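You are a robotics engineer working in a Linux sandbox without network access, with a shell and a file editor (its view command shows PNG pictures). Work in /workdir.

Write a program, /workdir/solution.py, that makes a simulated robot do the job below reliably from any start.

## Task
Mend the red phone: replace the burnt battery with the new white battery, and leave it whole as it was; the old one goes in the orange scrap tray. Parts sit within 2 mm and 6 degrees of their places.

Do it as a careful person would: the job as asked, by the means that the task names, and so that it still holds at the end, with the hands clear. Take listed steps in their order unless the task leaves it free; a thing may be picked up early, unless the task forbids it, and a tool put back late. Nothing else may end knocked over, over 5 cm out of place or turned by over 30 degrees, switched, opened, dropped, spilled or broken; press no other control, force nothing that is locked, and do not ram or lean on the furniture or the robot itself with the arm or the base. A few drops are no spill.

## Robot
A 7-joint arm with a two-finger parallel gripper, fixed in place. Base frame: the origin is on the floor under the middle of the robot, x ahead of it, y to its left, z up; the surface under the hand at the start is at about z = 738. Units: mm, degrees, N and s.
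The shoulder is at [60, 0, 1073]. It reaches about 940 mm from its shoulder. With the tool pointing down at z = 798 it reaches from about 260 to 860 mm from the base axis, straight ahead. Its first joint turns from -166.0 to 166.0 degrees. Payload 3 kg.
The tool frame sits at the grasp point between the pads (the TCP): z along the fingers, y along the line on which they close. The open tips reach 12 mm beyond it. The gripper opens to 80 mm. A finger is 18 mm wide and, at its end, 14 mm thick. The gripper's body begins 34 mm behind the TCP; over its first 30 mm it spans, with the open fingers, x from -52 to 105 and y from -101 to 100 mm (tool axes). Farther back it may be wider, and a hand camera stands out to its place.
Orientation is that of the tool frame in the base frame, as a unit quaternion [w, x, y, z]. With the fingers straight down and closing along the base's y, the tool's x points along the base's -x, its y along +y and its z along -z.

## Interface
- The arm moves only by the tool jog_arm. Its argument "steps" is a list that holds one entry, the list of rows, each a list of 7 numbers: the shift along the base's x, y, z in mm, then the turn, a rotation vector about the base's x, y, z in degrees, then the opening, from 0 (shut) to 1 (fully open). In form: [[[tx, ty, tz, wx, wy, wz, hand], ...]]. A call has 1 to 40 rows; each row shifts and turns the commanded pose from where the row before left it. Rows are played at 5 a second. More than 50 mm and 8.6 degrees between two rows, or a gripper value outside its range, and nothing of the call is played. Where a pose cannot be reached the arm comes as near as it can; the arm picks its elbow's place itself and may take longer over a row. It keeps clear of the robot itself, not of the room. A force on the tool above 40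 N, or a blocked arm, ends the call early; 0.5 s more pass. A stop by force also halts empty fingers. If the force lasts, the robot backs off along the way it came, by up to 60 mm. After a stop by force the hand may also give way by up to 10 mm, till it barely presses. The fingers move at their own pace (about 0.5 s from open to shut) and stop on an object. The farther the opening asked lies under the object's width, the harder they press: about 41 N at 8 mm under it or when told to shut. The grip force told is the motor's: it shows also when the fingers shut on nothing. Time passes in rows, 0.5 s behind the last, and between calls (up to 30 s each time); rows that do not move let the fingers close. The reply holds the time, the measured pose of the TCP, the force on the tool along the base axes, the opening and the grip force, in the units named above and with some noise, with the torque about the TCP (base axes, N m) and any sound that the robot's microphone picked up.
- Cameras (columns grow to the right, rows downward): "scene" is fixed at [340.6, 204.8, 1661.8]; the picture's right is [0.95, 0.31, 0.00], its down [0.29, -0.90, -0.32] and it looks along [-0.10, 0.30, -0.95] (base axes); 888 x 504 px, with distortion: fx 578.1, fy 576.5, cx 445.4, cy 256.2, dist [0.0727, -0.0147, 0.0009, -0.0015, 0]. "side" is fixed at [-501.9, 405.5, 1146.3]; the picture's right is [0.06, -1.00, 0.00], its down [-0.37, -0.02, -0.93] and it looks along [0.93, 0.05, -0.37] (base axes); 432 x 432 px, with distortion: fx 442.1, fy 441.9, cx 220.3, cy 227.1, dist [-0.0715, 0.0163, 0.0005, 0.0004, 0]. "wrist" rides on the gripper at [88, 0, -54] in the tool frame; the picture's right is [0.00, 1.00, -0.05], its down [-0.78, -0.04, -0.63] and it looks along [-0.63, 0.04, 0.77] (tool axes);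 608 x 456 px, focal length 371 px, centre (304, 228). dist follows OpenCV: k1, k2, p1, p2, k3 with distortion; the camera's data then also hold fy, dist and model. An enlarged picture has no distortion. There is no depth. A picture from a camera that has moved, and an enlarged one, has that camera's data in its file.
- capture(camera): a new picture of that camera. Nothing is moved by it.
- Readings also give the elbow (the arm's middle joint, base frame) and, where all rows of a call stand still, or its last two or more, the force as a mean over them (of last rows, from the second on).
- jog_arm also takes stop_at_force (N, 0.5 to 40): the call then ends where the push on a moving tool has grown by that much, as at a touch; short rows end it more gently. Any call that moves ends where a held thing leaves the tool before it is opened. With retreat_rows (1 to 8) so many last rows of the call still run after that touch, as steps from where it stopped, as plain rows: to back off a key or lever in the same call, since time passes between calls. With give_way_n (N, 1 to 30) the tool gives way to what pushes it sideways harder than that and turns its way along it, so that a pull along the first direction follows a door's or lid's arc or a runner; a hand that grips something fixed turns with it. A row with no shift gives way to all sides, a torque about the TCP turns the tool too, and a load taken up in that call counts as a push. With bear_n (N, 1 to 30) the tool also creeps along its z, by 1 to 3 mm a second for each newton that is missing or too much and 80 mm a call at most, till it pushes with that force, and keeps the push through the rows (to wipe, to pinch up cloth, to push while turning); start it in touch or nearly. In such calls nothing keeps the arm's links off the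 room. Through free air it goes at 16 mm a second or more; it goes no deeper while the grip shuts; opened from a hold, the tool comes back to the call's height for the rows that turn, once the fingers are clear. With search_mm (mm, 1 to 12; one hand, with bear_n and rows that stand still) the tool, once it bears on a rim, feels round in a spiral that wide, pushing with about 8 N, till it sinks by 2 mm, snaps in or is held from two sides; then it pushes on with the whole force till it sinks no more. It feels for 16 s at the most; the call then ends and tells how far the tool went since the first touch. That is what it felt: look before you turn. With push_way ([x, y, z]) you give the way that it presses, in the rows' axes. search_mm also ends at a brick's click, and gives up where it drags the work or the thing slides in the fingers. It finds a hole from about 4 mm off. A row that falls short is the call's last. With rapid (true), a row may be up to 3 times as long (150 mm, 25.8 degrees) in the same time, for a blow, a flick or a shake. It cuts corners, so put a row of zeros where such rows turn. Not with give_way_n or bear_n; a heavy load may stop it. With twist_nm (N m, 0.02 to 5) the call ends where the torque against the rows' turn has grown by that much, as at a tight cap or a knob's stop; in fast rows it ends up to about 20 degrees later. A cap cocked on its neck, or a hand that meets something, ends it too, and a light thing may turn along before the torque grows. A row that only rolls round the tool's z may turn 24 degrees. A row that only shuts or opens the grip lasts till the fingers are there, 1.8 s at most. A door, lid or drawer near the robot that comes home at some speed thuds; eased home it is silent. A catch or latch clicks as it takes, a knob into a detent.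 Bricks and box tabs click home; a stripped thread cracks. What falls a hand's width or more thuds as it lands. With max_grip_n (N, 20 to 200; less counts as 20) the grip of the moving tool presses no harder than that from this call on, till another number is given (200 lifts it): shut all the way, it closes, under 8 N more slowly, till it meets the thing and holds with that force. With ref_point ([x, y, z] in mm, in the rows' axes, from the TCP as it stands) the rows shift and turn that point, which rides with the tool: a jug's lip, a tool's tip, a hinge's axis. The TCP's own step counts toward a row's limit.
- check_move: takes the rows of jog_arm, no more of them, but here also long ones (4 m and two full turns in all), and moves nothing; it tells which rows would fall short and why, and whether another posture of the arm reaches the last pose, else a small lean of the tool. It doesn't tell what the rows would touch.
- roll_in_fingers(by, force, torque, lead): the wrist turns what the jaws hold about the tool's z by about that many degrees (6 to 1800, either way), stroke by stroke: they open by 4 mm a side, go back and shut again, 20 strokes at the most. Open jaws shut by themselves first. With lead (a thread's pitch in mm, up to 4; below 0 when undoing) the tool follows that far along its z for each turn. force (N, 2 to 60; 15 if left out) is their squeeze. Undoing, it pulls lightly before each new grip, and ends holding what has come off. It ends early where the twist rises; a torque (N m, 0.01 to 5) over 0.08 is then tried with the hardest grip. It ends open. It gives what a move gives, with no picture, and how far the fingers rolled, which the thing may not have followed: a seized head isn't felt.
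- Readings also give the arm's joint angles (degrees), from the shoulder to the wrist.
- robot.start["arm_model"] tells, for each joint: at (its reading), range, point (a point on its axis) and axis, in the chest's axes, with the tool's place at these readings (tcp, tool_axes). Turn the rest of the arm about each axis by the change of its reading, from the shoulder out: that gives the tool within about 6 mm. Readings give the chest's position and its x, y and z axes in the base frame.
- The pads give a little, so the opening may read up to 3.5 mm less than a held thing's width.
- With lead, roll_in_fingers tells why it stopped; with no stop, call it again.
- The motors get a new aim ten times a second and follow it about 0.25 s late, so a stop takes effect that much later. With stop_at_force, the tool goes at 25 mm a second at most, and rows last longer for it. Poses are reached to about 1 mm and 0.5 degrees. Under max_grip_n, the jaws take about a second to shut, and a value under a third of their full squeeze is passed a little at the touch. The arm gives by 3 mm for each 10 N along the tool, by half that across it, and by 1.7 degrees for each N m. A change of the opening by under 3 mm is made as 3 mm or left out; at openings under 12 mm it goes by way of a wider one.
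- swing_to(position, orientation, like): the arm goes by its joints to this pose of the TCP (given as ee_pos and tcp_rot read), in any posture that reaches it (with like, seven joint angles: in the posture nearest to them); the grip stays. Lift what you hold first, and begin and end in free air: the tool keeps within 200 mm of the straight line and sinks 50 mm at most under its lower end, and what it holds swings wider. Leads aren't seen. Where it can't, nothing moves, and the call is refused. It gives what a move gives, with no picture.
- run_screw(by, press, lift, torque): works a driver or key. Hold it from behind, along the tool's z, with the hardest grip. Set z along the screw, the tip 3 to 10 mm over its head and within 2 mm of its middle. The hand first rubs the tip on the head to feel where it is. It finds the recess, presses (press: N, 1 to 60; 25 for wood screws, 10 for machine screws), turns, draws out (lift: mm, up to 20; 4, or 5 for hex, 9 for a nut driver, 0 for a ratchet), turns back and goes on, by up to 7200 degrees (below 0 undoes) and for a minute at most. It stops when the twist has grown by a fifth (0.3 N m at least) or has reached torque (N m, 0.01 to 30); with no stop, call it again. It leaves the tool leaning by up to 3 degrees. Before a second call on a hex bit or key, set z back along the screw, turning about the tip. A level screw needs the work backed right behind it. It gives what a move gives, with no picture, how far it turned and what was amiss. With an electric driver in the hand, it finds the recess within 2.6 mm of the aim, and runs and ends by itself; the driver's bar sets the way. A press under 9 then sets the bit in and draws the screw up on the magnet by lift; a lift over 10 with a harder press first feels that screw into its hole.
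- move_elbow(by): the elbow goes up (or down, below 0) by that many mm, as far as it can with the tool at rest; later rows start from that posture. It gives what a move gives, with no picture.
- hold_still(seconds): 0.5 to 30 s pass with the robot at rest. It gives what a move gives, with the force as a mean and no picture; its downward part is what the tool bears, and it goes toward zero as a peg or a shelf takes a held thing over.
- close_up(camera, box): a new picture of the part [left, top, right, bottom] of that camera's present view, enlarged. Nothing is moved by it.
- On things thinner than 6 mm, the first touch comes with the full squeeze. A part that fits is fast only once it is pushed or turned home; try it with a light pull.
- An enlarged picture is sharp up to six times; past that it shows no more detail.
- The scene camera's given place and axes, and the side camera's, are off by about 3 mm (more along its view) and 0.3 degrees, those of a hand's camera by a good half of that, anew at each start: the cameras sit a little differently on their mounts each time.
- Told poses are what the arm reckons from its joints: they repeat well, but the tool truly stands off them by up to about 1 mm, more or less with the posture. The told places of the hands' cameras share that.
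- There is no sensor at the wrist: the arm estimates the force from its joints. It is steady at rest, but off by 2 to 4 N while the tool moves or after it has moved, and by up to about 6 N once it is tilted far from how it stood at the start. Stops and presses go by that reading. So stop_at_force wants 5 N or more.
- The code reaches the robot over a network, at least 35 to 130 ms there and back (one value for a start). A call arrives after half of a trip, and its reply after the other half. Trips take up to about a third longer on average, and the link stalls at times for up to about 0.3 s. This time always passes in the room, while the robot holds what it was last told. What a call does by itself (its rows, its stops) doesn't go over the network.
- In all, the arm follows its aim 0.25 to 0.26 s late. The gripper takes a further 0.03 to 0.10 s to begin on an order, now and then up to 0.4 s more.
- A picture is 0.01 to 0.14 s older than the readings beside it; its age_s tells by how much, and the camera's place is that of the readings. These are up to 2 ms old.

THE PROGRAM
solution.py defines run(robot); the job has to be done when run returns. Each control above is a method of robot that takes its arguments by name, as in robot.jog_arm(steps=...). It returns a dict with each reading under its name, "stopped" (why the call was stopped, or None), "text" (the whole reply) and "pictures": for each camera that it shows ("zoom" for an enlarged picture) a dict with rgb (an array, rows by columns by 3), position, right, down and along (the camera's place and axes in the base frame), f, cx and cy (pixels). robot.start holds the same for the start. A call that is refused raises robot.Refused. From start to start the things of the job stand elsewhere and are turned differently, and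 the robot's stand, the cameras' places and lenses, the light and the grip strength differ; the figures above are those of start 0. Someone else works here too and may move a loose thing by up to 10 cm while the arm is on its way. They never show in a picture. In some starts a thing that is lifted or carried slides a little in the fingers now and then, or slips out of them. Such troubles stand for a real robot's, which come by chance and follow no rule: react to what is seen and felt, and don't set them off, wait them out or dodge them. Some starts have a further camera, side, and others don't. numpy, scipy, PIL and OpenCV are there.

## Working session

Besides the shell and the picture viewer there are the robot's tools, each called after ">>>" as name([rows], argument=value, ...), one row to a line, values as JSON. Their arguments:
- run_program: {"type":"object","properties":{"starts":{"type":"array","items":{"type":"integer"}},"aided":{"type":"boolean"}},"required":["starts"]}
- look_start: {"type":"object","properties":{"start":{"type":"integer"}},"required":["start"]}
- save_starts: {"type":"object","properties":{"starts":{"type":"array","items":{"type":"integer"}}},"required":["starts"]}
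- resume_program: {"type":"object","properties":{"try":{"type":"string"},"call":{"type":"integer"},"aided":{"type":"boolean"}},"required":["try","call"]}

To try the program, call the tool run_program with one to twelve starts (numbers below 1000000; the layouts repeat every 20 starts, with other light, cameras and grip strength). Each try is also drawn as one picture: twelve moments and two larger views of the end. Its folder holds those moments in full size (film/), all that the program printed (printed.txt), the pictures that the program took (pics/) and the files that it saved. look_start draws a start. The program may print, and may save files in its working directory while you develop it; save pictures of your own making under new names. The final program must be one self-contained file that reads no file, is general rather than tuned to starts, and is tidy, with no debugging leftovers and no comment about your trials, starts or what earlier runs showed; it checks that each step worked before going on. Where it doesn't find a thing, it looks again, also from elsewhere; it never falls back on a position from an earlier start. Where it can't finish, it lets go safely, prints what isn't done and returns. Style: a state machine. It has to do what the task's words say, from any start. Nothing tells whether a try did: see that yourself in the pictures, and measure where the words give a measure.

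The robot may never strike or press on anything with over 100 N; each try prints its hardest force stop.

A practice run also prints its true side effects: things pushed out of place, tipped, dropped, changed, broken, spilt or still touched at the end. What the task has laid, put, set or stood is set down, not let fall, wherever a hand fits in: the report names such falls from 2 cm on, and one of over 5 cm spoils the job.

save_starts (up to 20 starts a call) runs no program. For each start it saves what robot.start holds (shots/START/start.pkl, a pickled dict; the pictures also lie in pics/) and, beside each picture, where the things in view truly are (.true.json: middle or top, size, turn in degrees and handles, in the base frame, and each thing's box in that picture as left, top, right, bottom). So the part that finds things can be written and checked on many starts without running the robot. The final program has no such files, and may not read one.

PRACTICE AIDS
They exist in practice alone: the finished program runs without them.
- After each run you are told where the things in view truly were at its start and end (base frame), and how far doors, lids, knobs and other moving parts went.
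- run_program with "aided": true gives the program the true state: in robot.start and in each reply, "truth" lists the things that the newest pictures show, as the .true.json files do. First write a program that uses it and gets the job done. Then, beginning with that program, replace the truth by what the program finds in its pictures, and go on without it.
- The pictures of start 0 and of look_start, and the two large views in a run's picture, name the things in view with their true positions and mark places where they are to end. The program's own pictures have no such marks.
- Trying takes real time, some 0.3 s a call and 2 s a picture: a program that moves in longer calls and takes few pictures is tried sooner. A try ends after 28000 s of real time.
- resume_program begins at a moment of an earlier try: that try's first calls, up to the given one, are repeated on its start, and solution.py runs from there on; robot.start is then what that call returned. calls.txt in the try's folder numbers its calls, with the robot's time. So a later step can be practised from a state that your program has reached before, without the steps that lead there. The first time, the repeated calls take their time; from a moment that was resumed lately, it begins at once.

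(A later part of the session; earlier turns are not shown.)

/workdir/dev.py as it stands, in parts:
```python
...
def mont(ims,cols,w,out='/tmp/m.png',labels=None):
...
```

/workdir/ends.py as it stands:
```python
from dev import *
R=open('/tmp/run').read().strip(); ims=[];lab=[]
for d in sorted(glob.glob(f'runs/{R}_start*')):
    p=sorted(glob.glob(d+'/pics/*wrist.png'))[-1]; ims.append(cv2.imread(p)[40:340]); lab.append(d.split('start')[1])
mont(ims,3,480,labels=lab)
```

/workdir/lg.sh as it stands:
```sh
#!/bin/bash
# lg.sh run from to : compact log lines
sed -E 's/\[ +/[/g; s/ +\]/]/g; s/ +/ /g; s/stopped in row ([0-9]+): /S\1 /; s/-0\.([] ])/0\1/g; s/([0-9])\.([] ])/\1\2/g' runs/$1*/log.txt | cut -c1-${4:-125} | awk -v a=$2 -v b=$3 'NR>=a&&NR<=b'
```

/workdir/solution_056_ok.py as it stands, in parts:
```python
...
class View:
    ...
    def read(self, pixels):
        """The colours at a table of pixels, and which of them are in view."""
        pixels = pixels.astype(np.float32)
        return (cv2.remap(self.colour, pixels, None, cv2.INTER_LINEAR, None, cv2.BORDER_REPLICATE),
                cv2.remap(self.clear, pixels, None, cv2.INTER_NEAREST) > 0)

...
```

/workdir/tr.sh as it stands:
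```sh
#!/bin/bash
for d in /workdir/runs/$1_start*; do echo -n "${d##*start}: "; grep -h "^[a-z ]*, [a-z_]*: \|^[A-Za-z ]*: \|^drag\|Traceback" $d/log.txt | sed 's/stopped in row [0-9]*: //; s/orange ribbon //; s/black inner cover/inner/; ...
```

View /tmp/m.png

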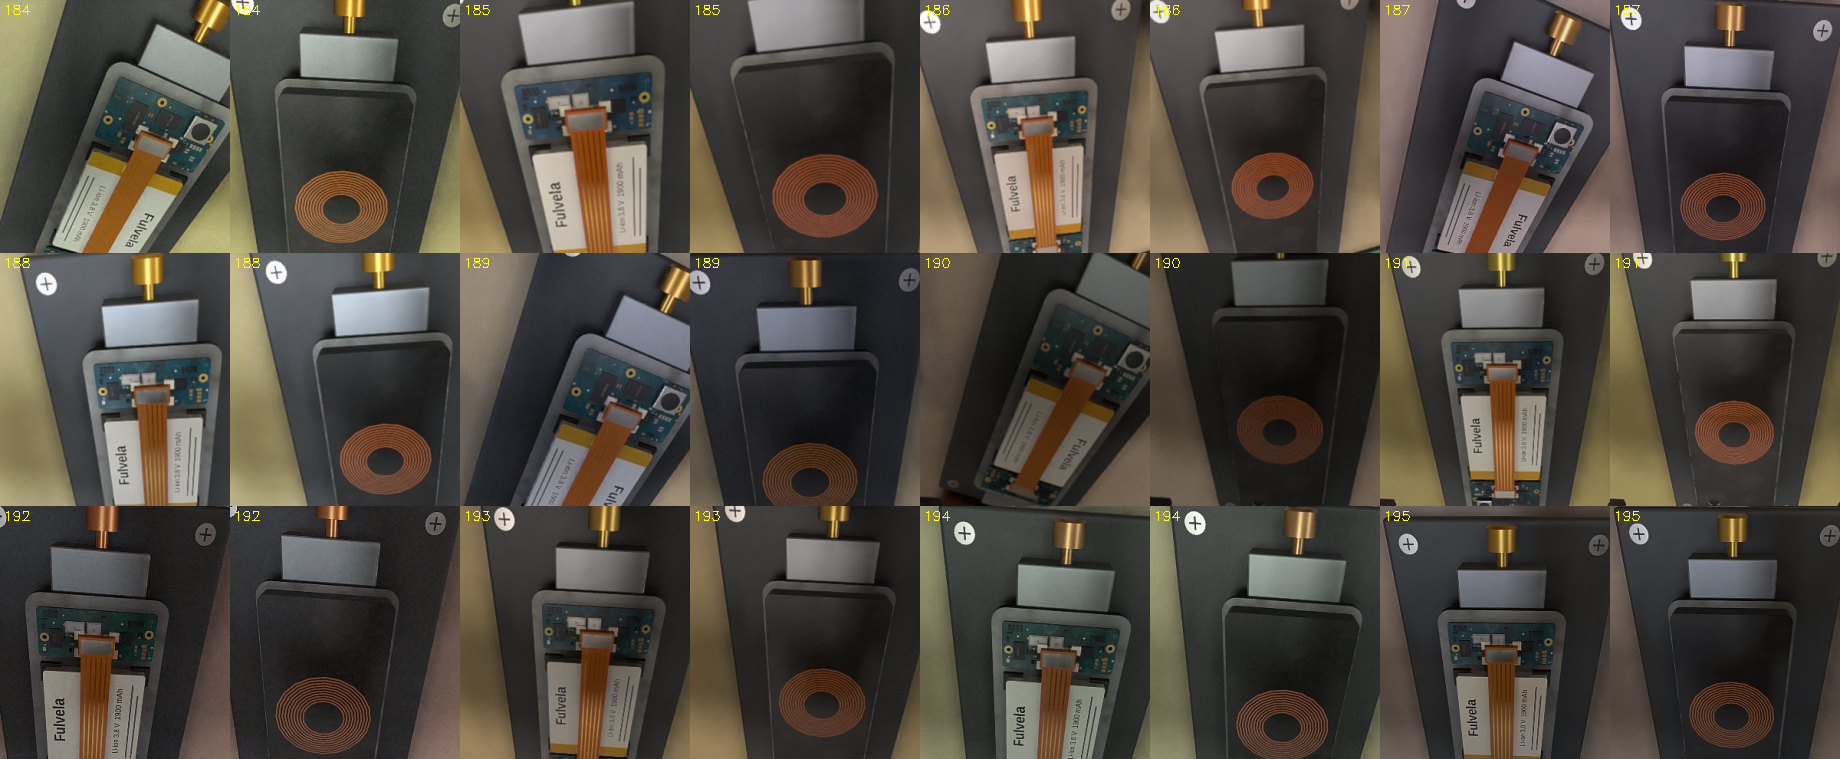

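View /tmp/m2.png

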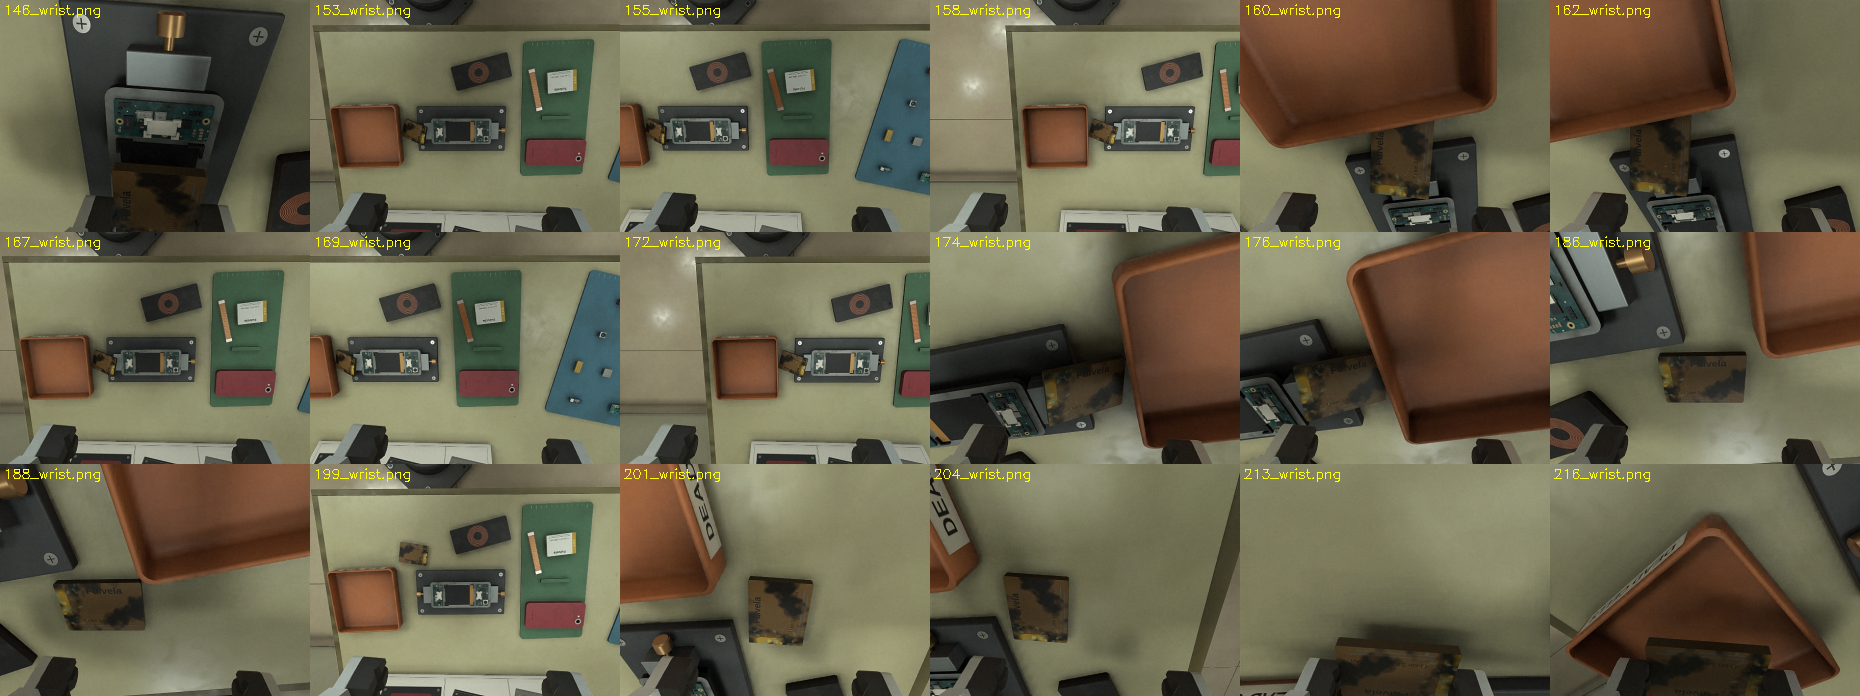

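>>> run_program(starts=[196,197,198,199,200,201,202,203,204,205,206,207], aided=false)

```text
start 196: the program ran to its end; ended at 454 s after 269 calls; force stops 0; side effects: none; picture: runs/057_start196/film.png
truly, at the start (base frame, mm): white battery middle [70.0, 533.0, 750.0], turned -11.0 degrees; red back cover middle [238.0, 477.0, 765.0], turned -45.0 degrees; scrap top [281.0, 300.0, 741.0], turned -4.0 degrees; orange scrap tray middle [281.0, 300.0, 753.0], turned -4.0 degrees; green parts mat middle [108.0, 590.0, 742.0], turned -32.0 degrees
truly, at the end (base frame, mm): white battery middle [240.0, 475.0, 763.0], turned -45.0 degrees; red back cover middle [238.0, 477.0, 765.0], turned -45.0 degrees; burnt battery middle [280.0, 306.0, 743.0], turned -49.0 degrees; scrap top [281.0, 300.0, 741.0], turned -4.0 degrees; orange scrap tray middle [281.0, 300.0, 753.0], turned -4.0 degrees; green parts mat middle [108.0, 590.0, 742.0], turned -32.0 degrees; leaflet middle [437.0, 701.0, 868.0], turned -56.0 degrees
black inner cover, insert: it slipped out of the fingers
The battery is replaced and the phone is whole.

start 197: the program ran to its end; ended at 787 s after 412 calls; force stops 0; side effects: none; picture: runs/057_start197/film.png
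truly, at the start (base frame, mm): white battery middle [43.0, 597.0, 750.0], turned 164.0 degrees; red back cover middle [264.0, 503.0, 765.0], turned -46.0 degrees; scrap top [376.0, 357.0, 741.0], turned -56.0 degrees; orange scrap tray middle [376.0, 357.0, 751.0], turned -56.0 degrees
truly, at the end (base frame, mm): white battery middle [266.0, 501.0, 764.0], turned -46.0 degrees; red back cover middle [264.0, 503.0, 765.0], turned -46.0 degrees; burnt battery middle [360.0, 388.0, 756.0], turned -25.0 degrees; scrap top [376.0, 357.0, 741.0], turned -56.0 degrees; orange scrap tray middle [376.0, 357.0, 751.0], turned -56.0 degrees; leaflet middle [483.0, 663.0, 865.0], turned -48.0 degrees
burnt battery, scrap: stopped in row 7: the held thing left the tool
burnt battery, locate: it is not where it was
black inner cover: it sits badly in the fingers
red back cover, press: it stands 1.2 mm proud
burnt battery, finish: it is no longer in the tray
burnt battery, locate: it is not where it was
burnt battery, locate: it is not where it was
The battery is replaced and the phone is whole.

start 198: the program ran to its end; ended at 524 s after 307 calls; force stops 0; side effects: none; picture: runs/057_start198/film.png
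truly, at the start (base frame, mm): white battery middle [218.0, 646.0, 752.0], turned 110.0 degrees; red back cover middle [397.0, 521.0, 768.0], turned -49.0 degrees; scrap top [543.0, 388.0, 743.0], turned -51.0 degrees; orange scrap tray middle [543.0, 388.0, 753.0], turned -51.0 degrees
truly, at the end (base frame, mm): white battery middle [399.0, 519.0, 767.0], turned -49.0 degrees; red back cover middle [397.0, 521.0, 768.0], turned -49.0 degrees; burnt battery middle [542.0, 387.0, 745.0], turned -5.0 degrees; scrap top [543.0, 388.0, 743.0], turned -51.0 degrees; orange scrap tray middle [543.0, 388.0, 753.0], turned -51.0 degrees; green parts mat middle [257.0, 699.0, 744.0], turned -39.0 degrees; leaflet middle [652.0, 679.0, 868.0], turned -41.0 degrees
orange ribbon link, insert: stopped in row 6: the held thing left the tool
The battery is replaced and the phone is whole.

start 199: the program ran to its end; ended at 489 s after 292 calls; force stops 0; side effects: none; picture: runs/057_start199/film.png
truly, at the start (base frame, mm): white battery middle [67.0, 584.0, 758.0], turned -13.0 degrees; red back cover middle [234.0, 539.0, 774.0], turned -38.0 degrees; scrap top [361.0, 416.0, 749.0], turned -41.0 degrees; green parts mat middle [87.0, 647.0, 750.0], turned -19.0 degrees; camera module middle [-116.0, 760.0, 758.0], turned -50.0 degrees
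truly, at the end (base frame, mm): white battery middle [236.0, 537.0, 773.0], turned -38.0 degrees; red back cover middle [234.0, 539.0, 774.0], turned -39.0 degrees; burnt battery middle [363.0, 415.0, 751.0], turned 4.0 degrees; scrap top [361.0, 416.0, 749.0], turned -41.0 degrees; orange scrap tray middle [361.0, 416.0, 759.0], turned -41.0 degrees; green parts mat middle [87.0, 647.0, 750.0], turned -19.0 degrees; leaflet middle [438.0, 722.0, 871.0], turned -38.0 degrees
The battery is replaced and the phone is whole.

start 200: the program ran to its end; ended at 591 s after 339 calls; force stops 0; side effects: none; picture: runs/057_start200/film.png
truly, at the start (base frame, mm): white battery middle [88.0, 589.0, 751.0], turned 123.0 degrees; red back cover middle [272.0, 558.0, 766.0], turned -39.0 degrees; scrap top [388.0, 396.0, 742.0], turned -40.0 degrees; green parts mat middle [130.0, 639.0, 743.0], turned -40.0 degrees; orange scrap tray middle [388.0, 396.0, 752.0], turned -40.0 degrees
truly, at the end (base frame, mm): white battery middle [274.0, 556.0, 765.0], turned -39.0 degrees; red back cover middle [272.0, 558.0, 766.0], turned -38.0 degrees; burnt battery middle [391.0, 396.0, 744.0], turned 5.0 degrees; scrap top [388.0, 396.0, 742.0], turned -40.0 degrees; green parts mat middle [130.0, 639.0, 743.0], turned -40.0 degrees; orange scrap tray middle [388.0, 396.0, 752.0], turned -40.0 degrees; leaflet middle [472.0, 769.0, 867.0], turned -29.0 degrees
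red back cover, lift: stopped in row 1: the held thing left the tool
black inner cover, lift: stopped in row 13: the held thing left the tool
burnt battery, scrap: stopped in row 9: the held thing left the tool
black inner cover, insert: stopped in row 12: the held thing left the tool
The battery is replaced and the phone is whole.

start 201: the program ran to its end; ended at 467 s after 271 calls; force stops 0; side effects: none; picture: runs/057_start201/film.png
truly, at the start (base frame, mm): white battery middle [55.0, 666.0, 752.0], turned -36.0 degrees; red back cover middle [245.0, 630.0, 767.0], turned -38.0 degrees; scrap top [389.0, 516.0, 742.0], turned -39.0 degrees; orange scrap tray middle [389.0, 516.0, 754.0], turned -39.0 degrees; green parts mat middle [78.0, 724.0, 744.0], turned -26.0 degrees
truly, at the end (base frame, mm): white battery middle [247.0, 629.0, 766.0], turned -38.0 degrees; red back cover middle [245.0, 630.0, 767.0], turned -38.0 degrees; burnt battery middle [389.0, 521.0, 745.0], turned -83.0 degrees; scrap top [389.0, 516.0, 743.0], turned -39.0 degrees; green parts mat middle [78.0, 724.0, 744.0], turned -26.0 degrees; orange scrap tray middle [389.0, 516.0, 754.0], turned -39.0 degrees; leaflet middle [463.0, 856.0, 863.0], turned -42.0 degrees
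The battery is replaced and the phone is whole.

start 202: the program ran to its end; ended at 499 s after 303 calls; force stops 0; side effects: none; picture: runs/057_start202/film.png
truly, at the start (base frame, mm): white battery middle [527.0, 360.0, 758.0], turned 69.0 degrees; red back cover middle [608.0, 164.0, 774.0], turned -90.0 degrees; scrap top [494.0, 36.0, 749.0], turned -87.0 degrees; green parts mat middle [592.0, 349.0, 751.0], turned -100.0 degrees; red buzzer motor middle [546.0, 557.0, 760.0], turned -83.0 degrees; orange scrap tray middle [494.0, 36.0, 760.0], turned -87.0 degrees; camera module middle [609.0, 550.0, 760.0], turned -83.0 degrees; white headphone jack middle [537.0, 629.0, 760.0], turned -83.0 degrees
truly, at the end (base frame, mm): white battery middle [608.0, 161.0, 772.0], turned -90.0 degrees; red back cover middle [608.0, 164.0, 774.0], turned -90.0 degrees; burnt battery middle [496.0, 33.0, 751.0], turned -133.0 degrees; scrap top [494.0, 36.0, 749.0], turned -87.0 degrees; orange scrap tray middle [494.0, 36.0, 760.0], turned -87.0 degrees; green parts mat middle [592.0, 349.0, 751.0], turned -100.0 degrees; leaflet middle [874.0, 141.0, 871.0], turned -87.0 degrees
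orange ribbon link: it sits badly in the fingers
The battery is replaced and the phone is whole.

start 203: the program ran to its end; ended at 470 s after 270 calls; force stops 0; side effects: none; picture: runs/057_start203/film.png
truly, at the start (base frame, mm): white battery middle [130.0, 670.0, 758.0], turned -59.0 degrees; red back cover middle [327.0, 518.0, 774.0], turned -51.0 degrees; scrap top [458.0, 383.0, 749.0], turned -51.0 degrees; orange scrap tray middle [458.0, 383.0, 760.0], turned -51.0 degrees
truly, at the end (base frame, mm): white battery middle [329.0, 516.0, 773.0], turned -51.0 degrees; red back cover middle [327.0, 518.0, 774.0], turned -51.0 degrees; burnt battery middle [460.0, 383.0, 752.0], turned -96.0 degrees; scrap top [458.0, 383.0, 749.0], turned -51.0 degrees; orange scrap tray middle [458.0, 383.0, 760.0], turned -51.0 degrees; green parts mat middle [183.0, 698.0, 750.0], turned -60.0 degrees; leaflet middle [551.0, 671.0, 872.0], turned -53.0 degrees
The battery is replaced and the phone is whole.

start 204: the program ran to its end; ended at 531 s after 316 calls; force stops 0; side effects: none; picture: runs/057_start204/film.png
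truly, at the start (base frame, mm): white battery middle [77.0, 614.0, 757.0], turned -55.0 degrees; red back cover middle [292.0, 556.0, 772.0], turned -43.0 degrees; scrap top [371.0, 373.0, 748.0], turned -53.0 degrees; orange scrap tray middle [371.0, 373.0, 760.0], turned -53.0 degrees; green parts mat middle [123.0, 651.0, 749.0], turned -54.0 degrees; leaflet middle [465.0, 780.0, 874.0], turned -43.0 degrees
truly, at the end (base frame, mm): white battery middle [294.0, 554.0, 771.0], turned -43.0 degrees; red back cover middle [292.0, 556.0, 772.0], turned -43.0 degrees; burnt battery middle [366.0, 372.0, 750.0], turned -8.0 degrees; scrap top [371.0, 373.0, 748.0], turned -53.0 degrees; green parts mat middle [123.0, 651.0, 749.0], turned -54.0 degrees; orange scrap tray middle [371.0, 373.0, 760.0], turned -53.0 degrees; leaflet middle [465.0, 780.0, 874.0], turned -43.0 degrees
black inner cover, grip: a finger landed on something
black inner cover, locate: it is not where it was
The battery is replaced and the phone is whole.

start 205: the program ran to its end; ended at 497 s after 291 calls; force stops 0; side effects: none; picture: runs/057_start205/film.png
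truly, at the start (base frame, mm): white battery middle [100.0, 650.0, 757.0], turned -26.0 degrees; red back cover middle [307.0, 580.0, 773.0], turned -44.0 degrees; scrap top [463.0, 475.0, 747.0], turned -22.0 degrees
truly, at the end (base frame, mm): white battery middle [309.0, 578.0, 771.0], turned -44.0 degrees; red back cover middle [307.0, 580.0, 773.0], turned -44.0 degrees; burnt battery middle [463.0, 477.0, 750.0], turned -67.0 degrees; scrap top [463.0, 475.0, 747.0], turned -22.0 degrees; green parts mat middle [138.0, 699.0, 749.0], turned -36.0 degrees; orange scrap tray middle [463.0, 475.0, 758.0], turned -22.0 degrees; leaflet middle [552.0, 779.0, 874.0], turned -37.0 degrees
The battery is replaced and the phone is whole.

start 206: the program ran to its end; ended at 555 s after 319 calls; force stops 0; side effects: none; picture: runs/057_start206/film.png
truly, at the start (base frame, mm): white battery middle [166.0, 556.0, 751.0], turned 160.0 degrees; red back cover middle [327.0, 487.0, 766.0], turned -49.0 degrees; scrap top [361.0, 312.0, 741.0], turned -12.0 degrees; orange scrap tray middle [361.0, 312.0, 752.0], turned -12.0 degrees
truly, at the end (base frame, mm): white battery middle [329.0, 485.0, 764.0], turned -49.0 degrees; red back cover middle [327.0, 487.0, 766.0], turned -48.0 degrees; burnt battery middle [362.0, 313.0, 744.0], turned -57.0 degrees; scrap top [361.0, 312.0, 741.0], turned -12.0 degrees; orange scrap tray middle [361.0, 312.0, 752.0], turned -12.0 degrees; green parts mat middle [201.0, 605.0, 743.0], turned -33.0 degrees; leaflet middle [492.0, 710.0, 862.0], turned -45.0 degrees
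white battery, insert: stopped in row 13: the held thing left the tool
white battery: it is held by its ends
The battery is replaced and the phone is whole.

start 207: the program ran to its end; ended at 568 s after 343 calls; force stops 0; side effects: none; picture: runs/057_start207/film.png
truly, at the start (base frame, mm): white battery middle [129.0, 590.0, 747.0], turned -65.0 degrees; red back cover middle [323.0, 462.0, 763.0], turned -47.0 degrees; scrap top [387.0, 272.0, 738.0], turned -50.0 degrees; orange scrap tray middle [387.0, 272.0, 750.0], turned -50.0 degrees
truly, at the end (base frame, mm): white battery middle [325.0, 460.0, 762.0], turned -47.0 degrees; red back cover middle [323.0, 462.0, 763.0], turned -47.0 degrees; burnt battery middle [382.0, 272.0, 741.0], turned -5.0 degrees; scrap top [387.0, 272.0, 738.0], turned -50.0 degrees; orange scrap tray middle [387.0, 272.0, 750.0], turned -50.0 degrees; green parts mat middle [175.0, 635.0, 739.0], turned -48.0 degrees; leaflet middle [569.0, 636.0, 866.0], turned -44.0 degrees
orange ribbon link, park: stopped in row 3: the held thing left the tool
orange ribbon link, grip: a finger landed on something
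red back cover, lift: stopped in row 5: the held thing left the tool
The battery is replaced and the phone is whole.
```

```bash
cd /workdir; echo 057 >/tmp/run; python3 -c "exec(open('ends.py').read())"; cat > /tmp/a.py <<'EOF'
from dev import *
P=sorted(glob.glob('runs/057_start197/pics/*wrist.png')); print(len(P))
Q=P[21:33]+P[-18:]
mont([cv2.imread(p) for p in Q],6,310,out='/tmp/m2.png',labels=[p.split('/')[-1] for p in Q])
EOF
python3 -c "exec(open('/tmp/a.py').read())"
```

```text
80
```

View /tmp/m.png

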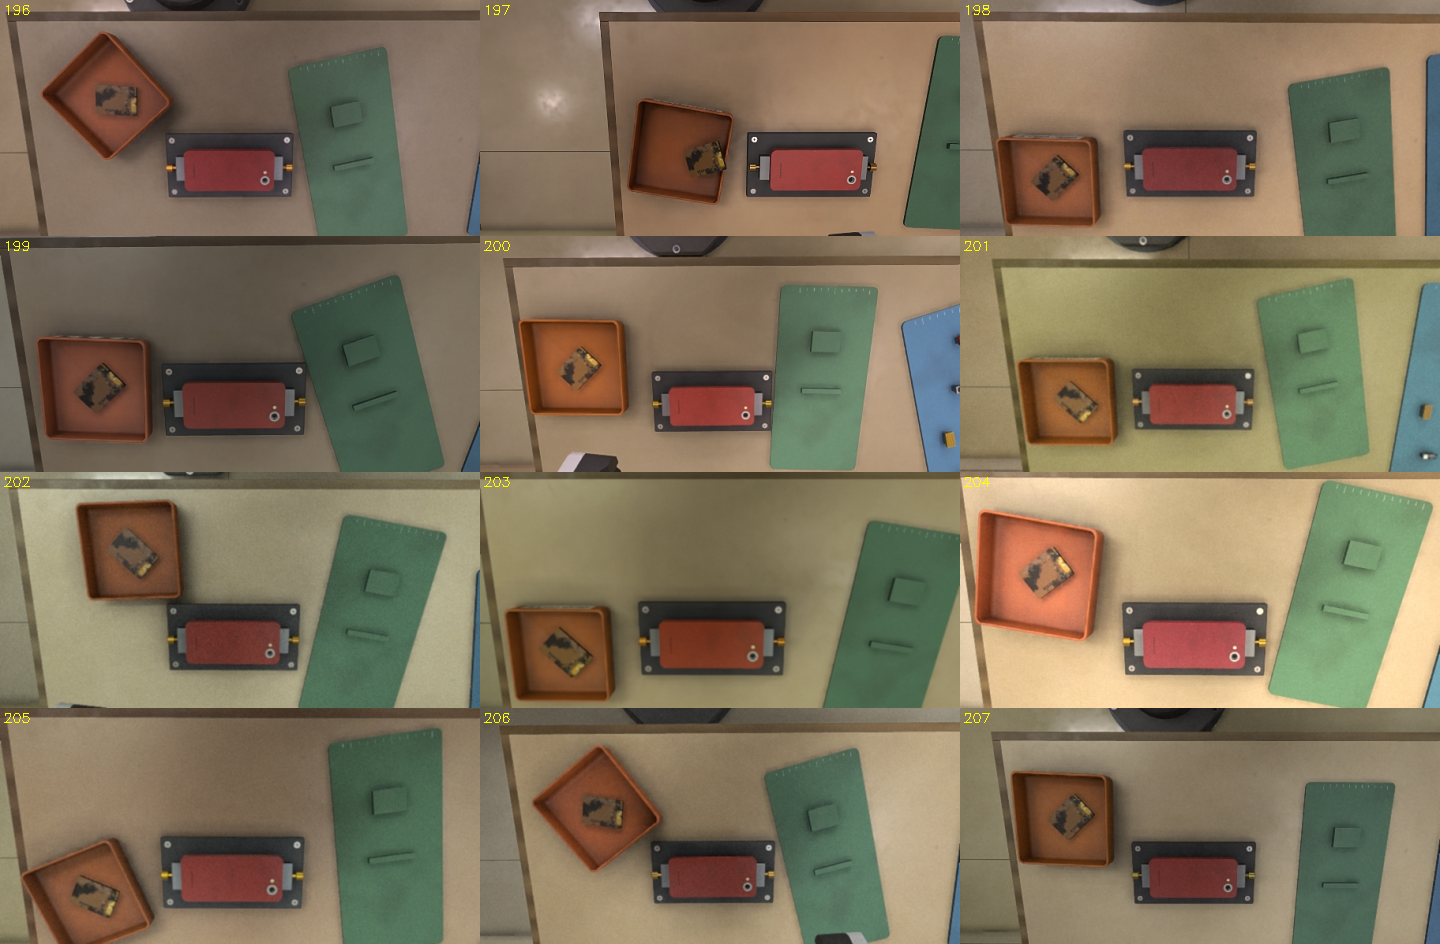

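View /tmp/m2.png

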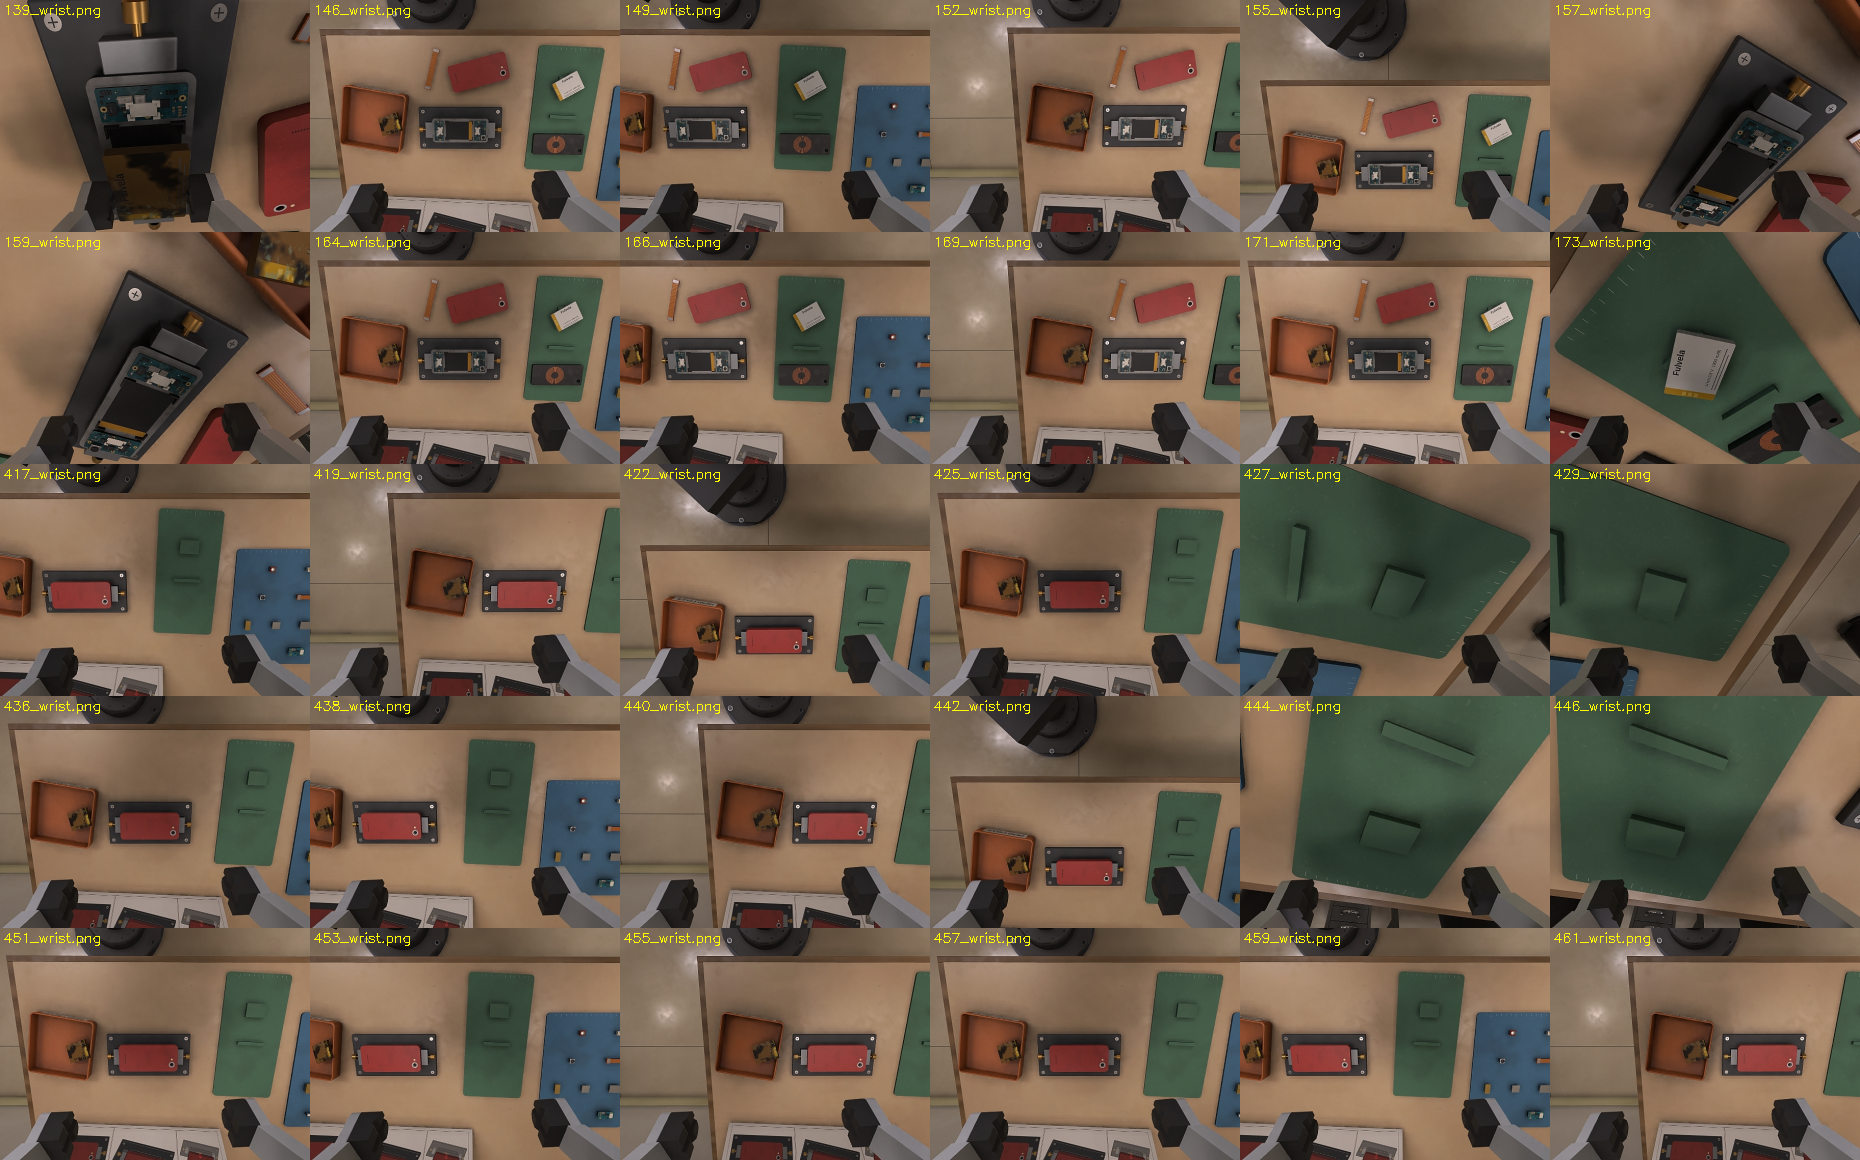

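```bash
cd /workdir && cat src/*.py > solution.py; cat res.sh; sed -n 120,132p runs/057_start197/calls.txt
```

```text
#!/bin/bash
# res.sh 036_start118 123 -> builds solution.py for resume_program
cd /workdir; cat src/*.py | sed "s#^RESUME=None#RESUME='/workdir/runs/$1/state$2.pkl'#" > solution.py; python3 -m py_compile solution.py
120 220.6 s capture
121 225.6 s swing_to
122 226.7 s jog_arm
123 226.8 s capture
124 232.4 s jog_arm
125 232.4 s capture
126 240.9 s jog_arm
127 240.9 s capture
128 242.3 s jog_arm
129 242.3 s capture
130 273.5 s jog_arm
131 274.6 s jog_arm
132 279.2 s jog_arm
```

>>> run_program(starts=[197,204], aided=true)

```text
start 197: the program ran to its end; ended at 468 s after 289 calls; force stops 0; side effects: none; picture: runs/058_start197/film.png
truly, at the start (base frame, mm): white battery middle [43.0, 597.0, 750.0], turned 164.0 degrees; red back cover middle [264.0, 503.0, 765.0], turned -46.0 degrees; scrap top [376.0, 357.0, 741.0], turned -56.0 degrees; orange scrap tray middle [376.0, 357.0, 751.0], turned -56.0 degrees
truly, at the end (base frame, mm): white battery middle [266.0, 501.0, 764.0], turned -46.0 degrees; red back cover middle [264.0, 503.0, 765.0], turned -45.0 degrees; burnt battery middle [377.0, 357.0, 743.0], turned -11.0 degrees; scrap top [376.0, 358.0, 741.0], turned -56.0 degrees; orange scrap tray middle [376.0, 358.0, 751.0], turned -56.0 degrees; green parts mat middle [85.0, 636.0, 742.0], turned -48.0 degrees; leaflet middle [483.0, 663.0, 865.0], turned -48.0 degrees
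left 0

start 204: the program ran to its end; ended at 524 s after 322 calls; force stops 0; side effects: none; picture: runs/058_start204/film.png
truly, at the start (base frame, mm): white battery middle [77.0, 614.0, 757.0], turned -55.0 degrees; red back cover middle [292.0, 556.0, 772.0], turned -43.0 degrees; scrap top [371.0, 373.0, 748.0], turned -53.0 degrees; orange scrap tray middle [371.0, 373.0, 760.0], turned -53.0 degrees; green parts mat middle [123.0, 651.0, 749.0], turned -54.0 degrees; leaflet middle [465.0, 780.0, 874.0], turned -43.0 degrees
truly, at the end (base frame, mm): white battery middle [294.0, 554.0, 771.0], turned -43.0 degrees; red back cover middle [292.0, 556.0, 772.0], turned -43.0 degrees; burnt battery middle [366.0, 372.0, 750.0], turned -8.0 degrees; scrap top [371.0, 373.0, 748.0], turned -53.0 degrees; green parts mat middle [123.0, 651.0, 749.0], turned -54.0 degrees; orange scrap tray middle [371.0, 373.0, 760.0], turned -53.0 degrees; leaflet middle [465.0, 780.0, 874.0], turned -43.0 degrees
left 0
```

```bash
cd /workdir && ./tr.sh 058; n=$(grep -n "finger landed" runs/058_start204/log.txt | head -1 | cut -d: -f1); ./lg.sh 058_start204 $((n-16)) $((n+34)) 135; ls runs/058_start197 | grep state; sed -n 105,121p runs/057_start197/calls.txt; grep -n "DROP\|KEPT" runs/058_start197/log.txt
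```

```text
197: 
204: inner, press: it stands 2.0 mm proud;

find_phone red back cover
 1 PIC 0 T[292 556 778][-43 0 0] tilt 0 ['stopped', 'text', 'taken', 'truth', 'pictures']
 spot cover [1.0, 0.56] [292 556 772.5][138 0 0] 0.7s
 2 PIC 1 T[292 556 778][-43 0 0] tilt 0 
 spot cover [1.0, 0.63] [292 556 772.5][138 0 0] 0.7s
 3 4.3 [247.2 534 1062][50.2 17.9 3.3] F [1.5 -0.3 0.7] w 80.0 0.1 J14,5,17 
 4 PIC 2 T[292 556 778][-43 0 0] tilt 0 
 spot cover [1.0] [289.9 555.9 772.5][-46 0 0] 0.1s
 fit cover 0.99 [290.6 557.9 772.5][-43.1 0 0] s 1.000 0.0s
measure_phone red back cover
 5 7.8 [290.4 557.8 817.5][-22.4 -0.1 0.2] F [0.6 -0.2 0.4] w 80.0 0.1 J30,-8,85 
 6 PIC 3 T[292 556 778][-43 0 0] tilt 0 
 7 10.6 [310.3 580.3 831.9][46.7 0.2 -0.1] F [2.4 -0.8 0.5] w 80.0 0.1 J32,6,23 
 8 PIC 4 T[292 556 778][-43 0 0] tilt 0 
 9 14.0 [290.3 558.3 817.5][136.9 0 0.1] F [0.5 0.1 0] w 80.0 0.1 J32,22,-57 
 10 PIC 5 T[292 556 778][-43 0 0] tilt 0 
 fit cover 0.96 [291.6 556.1 775.7][-43.3 0 0] s 0.993 0.2s
 11 15.5 [291.2 556.1 800.4][136.9 0.1 0.2] F [1.2 -0.4 -0.1] w 0.0 30.2 J34,21,-56 
 12 19.2 [291.4 556.7 777.9][136.9 0.1 0.2] F [1.6 0.3 0.1] w 0.0 30.3 J37,20,-55 S16 touch; the commanded pose now l 
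 13 20.3 [291.4 556.7 777.9][136.9 0 0.1] F [1 -1.2 4.2] w 0.0 30.6 J37,20,-55 
 14 21.5 [291.2 556.4 785.7][136.9 0.1 0.2] F [0.7 0 -0.5] w 0.0 30.6 J36,20,-55 
 15 22.9 [291.2 556.4 785.7][136.9 0.1 0.2] F [0.8 0.1 -0.5] w 79.6 0.1 J36,20,-55 
 16 PIC 6 T[292 556 778][-43 0 0] tilt 0 
 fit cover 0.96 [291.5 556.1 777.9][-43.3 0 0] s 0.993 0.2s
begin_job red back cover
 17 24.4 [-0.6 -0.5 31.8][-179.8 0.1 0.2] F [1.4 0.1 0.2] w 79.6 0.1 J33,22,-56 
 18 28.2 [-18.5 -46.2 290.2][92.1 17.7 3.3] F [1 0.7 1.4] w 79.6 0.1 J14,17,20 
 19 PIC 7 T[0.4 0.2 0.1][0.3 0 0] tilt 0 
 spot_tray [182.8 -76.9 -4.2][80.1 0 0] s 1.04 lost False T[183.3 -78.9 -1.9][-9.7 0 0] tilt 0 0.1s
locate red back cover
 20 32.3 [0.2 -0.3 40.3][179.7 0 0.1] F [0.5 0 0.6] w 79.6 0.1 J32,21,-57 
 21 PIC 8 T[0.4 0.2 0.1][0.3 0 0] tilt 0 
 fit cover 0.99 [-0.1 -0.1 0][0 0 0] s 0.993 0.0s
feel_seat red back cover
105 193.0 s jog_arm
106 194.1 s jog_arm
107 195.5 s jog_arm
108 198.4 s jog_arm
109 199.8 s jog_arm
110 200.7 s jog_arm
111 204.1 s jog_arm
112 204.3 s capture
113 206.3 s jog_arm
114 208.2 s jog_arm
115 209.4 s jog_arm
116 210.6 s jog_arm
117 215.1 s jog_arm
118 215.1 s capture
119 220.6 s jog_arm
120 220.6 s capture
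121 225.6 s swing_to
```

```bash
cd /workdir && n=$(grep -n "mm proud" runs/058_start204/log.txt | head -1 | cut -d: -f1); ./lg.sh 058_start204 $((n-52)) $((n+12)) 125 | grep -v "^ [0-9]* [0-9.]* .*w 0.0"; cat > /tmp/a.py <<'EOF'
from dev import *
P=sorted(glob.glob('runs/057_start204/pics/*wrist.png')); print(len(P))
Q=P[-17:-9]
mont([cv2.imread(p) for p in Q],4,380,out='/tmp/m2.png',labels=[p.split('/')[-1] for p in Q])
EOF
python3 -c "exec(open('/tmp/a.py').read())"
```

```text
 sight cover 0.91 [-38.6 -115.5 -26.1][15.1 0.2 -0.2] s 0.993 0.2s
 wants_dragging False [-38.6 -115.5 -26.1][-164.9 0 0] open 55.2 slant 0.0 depth 8.1 cost 36 0.0s
grip black inner cover
 199 349.4 [-38.2 -115.4 13.5][-165.1 0.3 -0.2] F [1.9 0 0.8] w 55.8 0.1 J28,32,-52 
 200 352.3 [-37.9 -115.4 -22.4][-165.1 0.3 -0.1] F [1.5 -0.4 1.3] w 55.8 0.0 J33,27,-49 
 201 353.4 [-37.9 -115.6 -22.3][-165 0.3 -0.1] F [1.4 -0.5 1.3] w 55.8 0.1 J33,27,-49 
 202 354.6 [-37.9 -115.6 -22.3][-165 0.3 -0.1] F [1.4 -0.5 1.3] w 55.8 0.1 J33,27,-49 
 203 355.7 [-39.4 -115.2 -22.1][-165.1 0.3 -0.1] F [1.8 -0.2 1.2] w 55.8 0.0 J33,27,-49 
 204 356.9 [-38.3 -115.4 -22.3][-165.1 0.3 -0.1] F [1.6 0.5 1.2] w 55.8 0.0 J33,27,-49 
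 205 360.4 [-38.5 -115.5 -32.1][-165 0.3 -0.1] F [1.3 0.2 0.6] w 55.8 0.0 J34,26,-48 
 206 361.8 [-38.4 -115.4 -32.1][-165 0.3 -0.1] F [1.3 0.2 0.7] w 46.6 18.2 J34,26,-48 
 207 362.7 [-38.4 -115.4 -32.1][-165 0.3 -0.1] F [1.3 0.1 0.6] w 46.4 30.6 J34,26,-48 
lift black inner cover
 208 366.1 [-38.1 -115.8 -16.9][-165 0.3 -0.1] F [1 0.2 -0.3] w 46.4 30.0 J32,28,-49 
 209 PIC 37 T[-38.5 -116 -10.9][15.3 0 0] tilt 0 
 check_hold [0 0.2 6.2][-179.9 0.7 -0.2] True 0.8s
 210 368.4 [-38.2 -115.8 13.3][-165.1 0.3 -0.1] F [1.5 0.7 0.9] w 46.4 30.2 J28,32,-52 
insert black inner cover
 211 371.0 [-38.6 -115.6 13.1][-108.7 0.6 -0.2] F [1.4 -0.4 0.4] w 46.4 30.3 J32,40,-102 
 212 372.9 [0.6 0.2 12.1][-108.7 0.7 -0.1] F [0.5 -1 0.3] w 46.4 30.5 J42,38,-114 
 213 375.7 [0.6 0.3 12.7][179.9 1 -0.2] F [1.8 0.4 1] w 46.4 29.8 J37,26,-50 
 214 PIC 38 T[0.4 0.2 19.1][0.3 0 0] tilt 1 
 check_hold [-1.5 -0.3 7.3][179 -0.9 -0.5] True 1.0s
 215 377.8 [-1 -0.6 12.7][-178.9 -0.5 -0.3] F [1 0 0.7] w 46.4 30.2 J37,27,-52 
 216 378.9 [-1.6 0.3 12.8][-178.9 -0.5 -0.3] F [1 -0.2 0.2] w 46.4 30.2 J37,27,-52 
 217 380.1 [-1 -0.4 12.8][-178.9 -0.5 -0.3] F [1 0.2 0.3] w 46.4 30.2 J37,27,-52 
 218 381.2 [-1.1 -0.4 12.7][-178.9 -0.5 -0.3] F [1 0.1 0.2] w 46.4 30.5 J37,27,-52 
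 219 382.4 [-2.6 -0.2 12.7][-178.9 -0.5 -0.3] F [1.4 0 0.4] w 46.4 30.2 J37,27,-52 
 220 384.4 [-2.1 0 -4.1][-178.9 -0.4 -0.3] F [0.8 -1.2 1.8] w 46.4 30.0 J39,26,-51 S8 touch; the commanded pose now li 
 221 385.6 [-2.3 0 -4.3][-178.9 -0.4 -0.3] F [0.7 -0.7 3.7] w 46.4 29.6 J39,26,-51 
 lay black inner cover 4.2 0.0s
 222 386.7 [-2.1 0 -4.2][-178.9 -0.4 -0.3] F [0.6 -1.4 1.8] w 46.4 30.3 J39,26,-51 
 223 387.7 [-2 -0.1 -4.2][-178.9 -0.4 -0.3] F [0.8 -1.2 1.1] w 55.4 0.1 J39,26,-51 
 224 389.2 [-2.3 -0.2 9.8][-179 -0.4 -0.3] F [1.4 -1.4 1] w 55.4 0.1 J38,27,-52 
press black inner cover
 225 390.4 [0.4 0.3 10][179.7 0.2 -0.1] F [0.4 -1 1] w 20.4 0.0 J37,26,-50 
TROUBLE it stands 2.0 mm proud
black inner cover, press: it stands 2.0 mm proud
recover black inner cover
begin_job black inner cover
locate black inner cover
 243 413.6 [-0.3 0.4 42.8][179.8 0.3 -0.1] F [1.6 1.2 0.9] w 79.6 0.1 J34,29,-52 
 244 PIC 39 T[-2.4 0.3 1.1][0.3 0 0] tilt 1 
 245 415.0 [-0.2 -34.6 43][179.8 0.3 -0.1] F [1.2 -0.1 1] w 79.6 0.0 J29,30,-50 
 246 PIC 40 T[-2.4 0.3 1.1][0.3 0 0] tilt 1 
 sight cover 0.84 [-2.4 0.4 0.5][0.7 -1 -0.1] s 0.993 0.7s
 wants_dragging False [-2.4 0.4 0.5][-179.3 1 0] open 55.2 slant 0.0 depth 9.8 cost 30 0.0s
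grip black inner cover
51
```

View /tmp/m2.png

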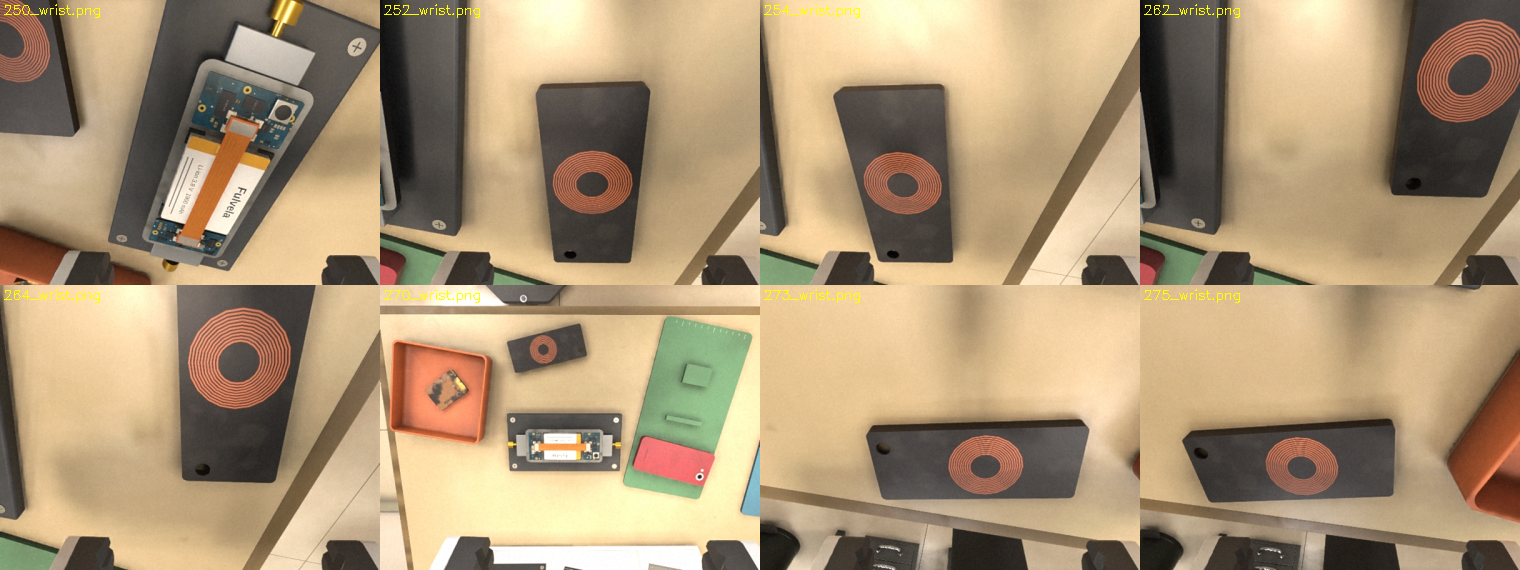

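>>> save_starts(starts=[197])

```text
shots/197: start.pkl, pics/000_scene.true.json, pics/000_wrist.true.json, pics/000_side.true.json
```

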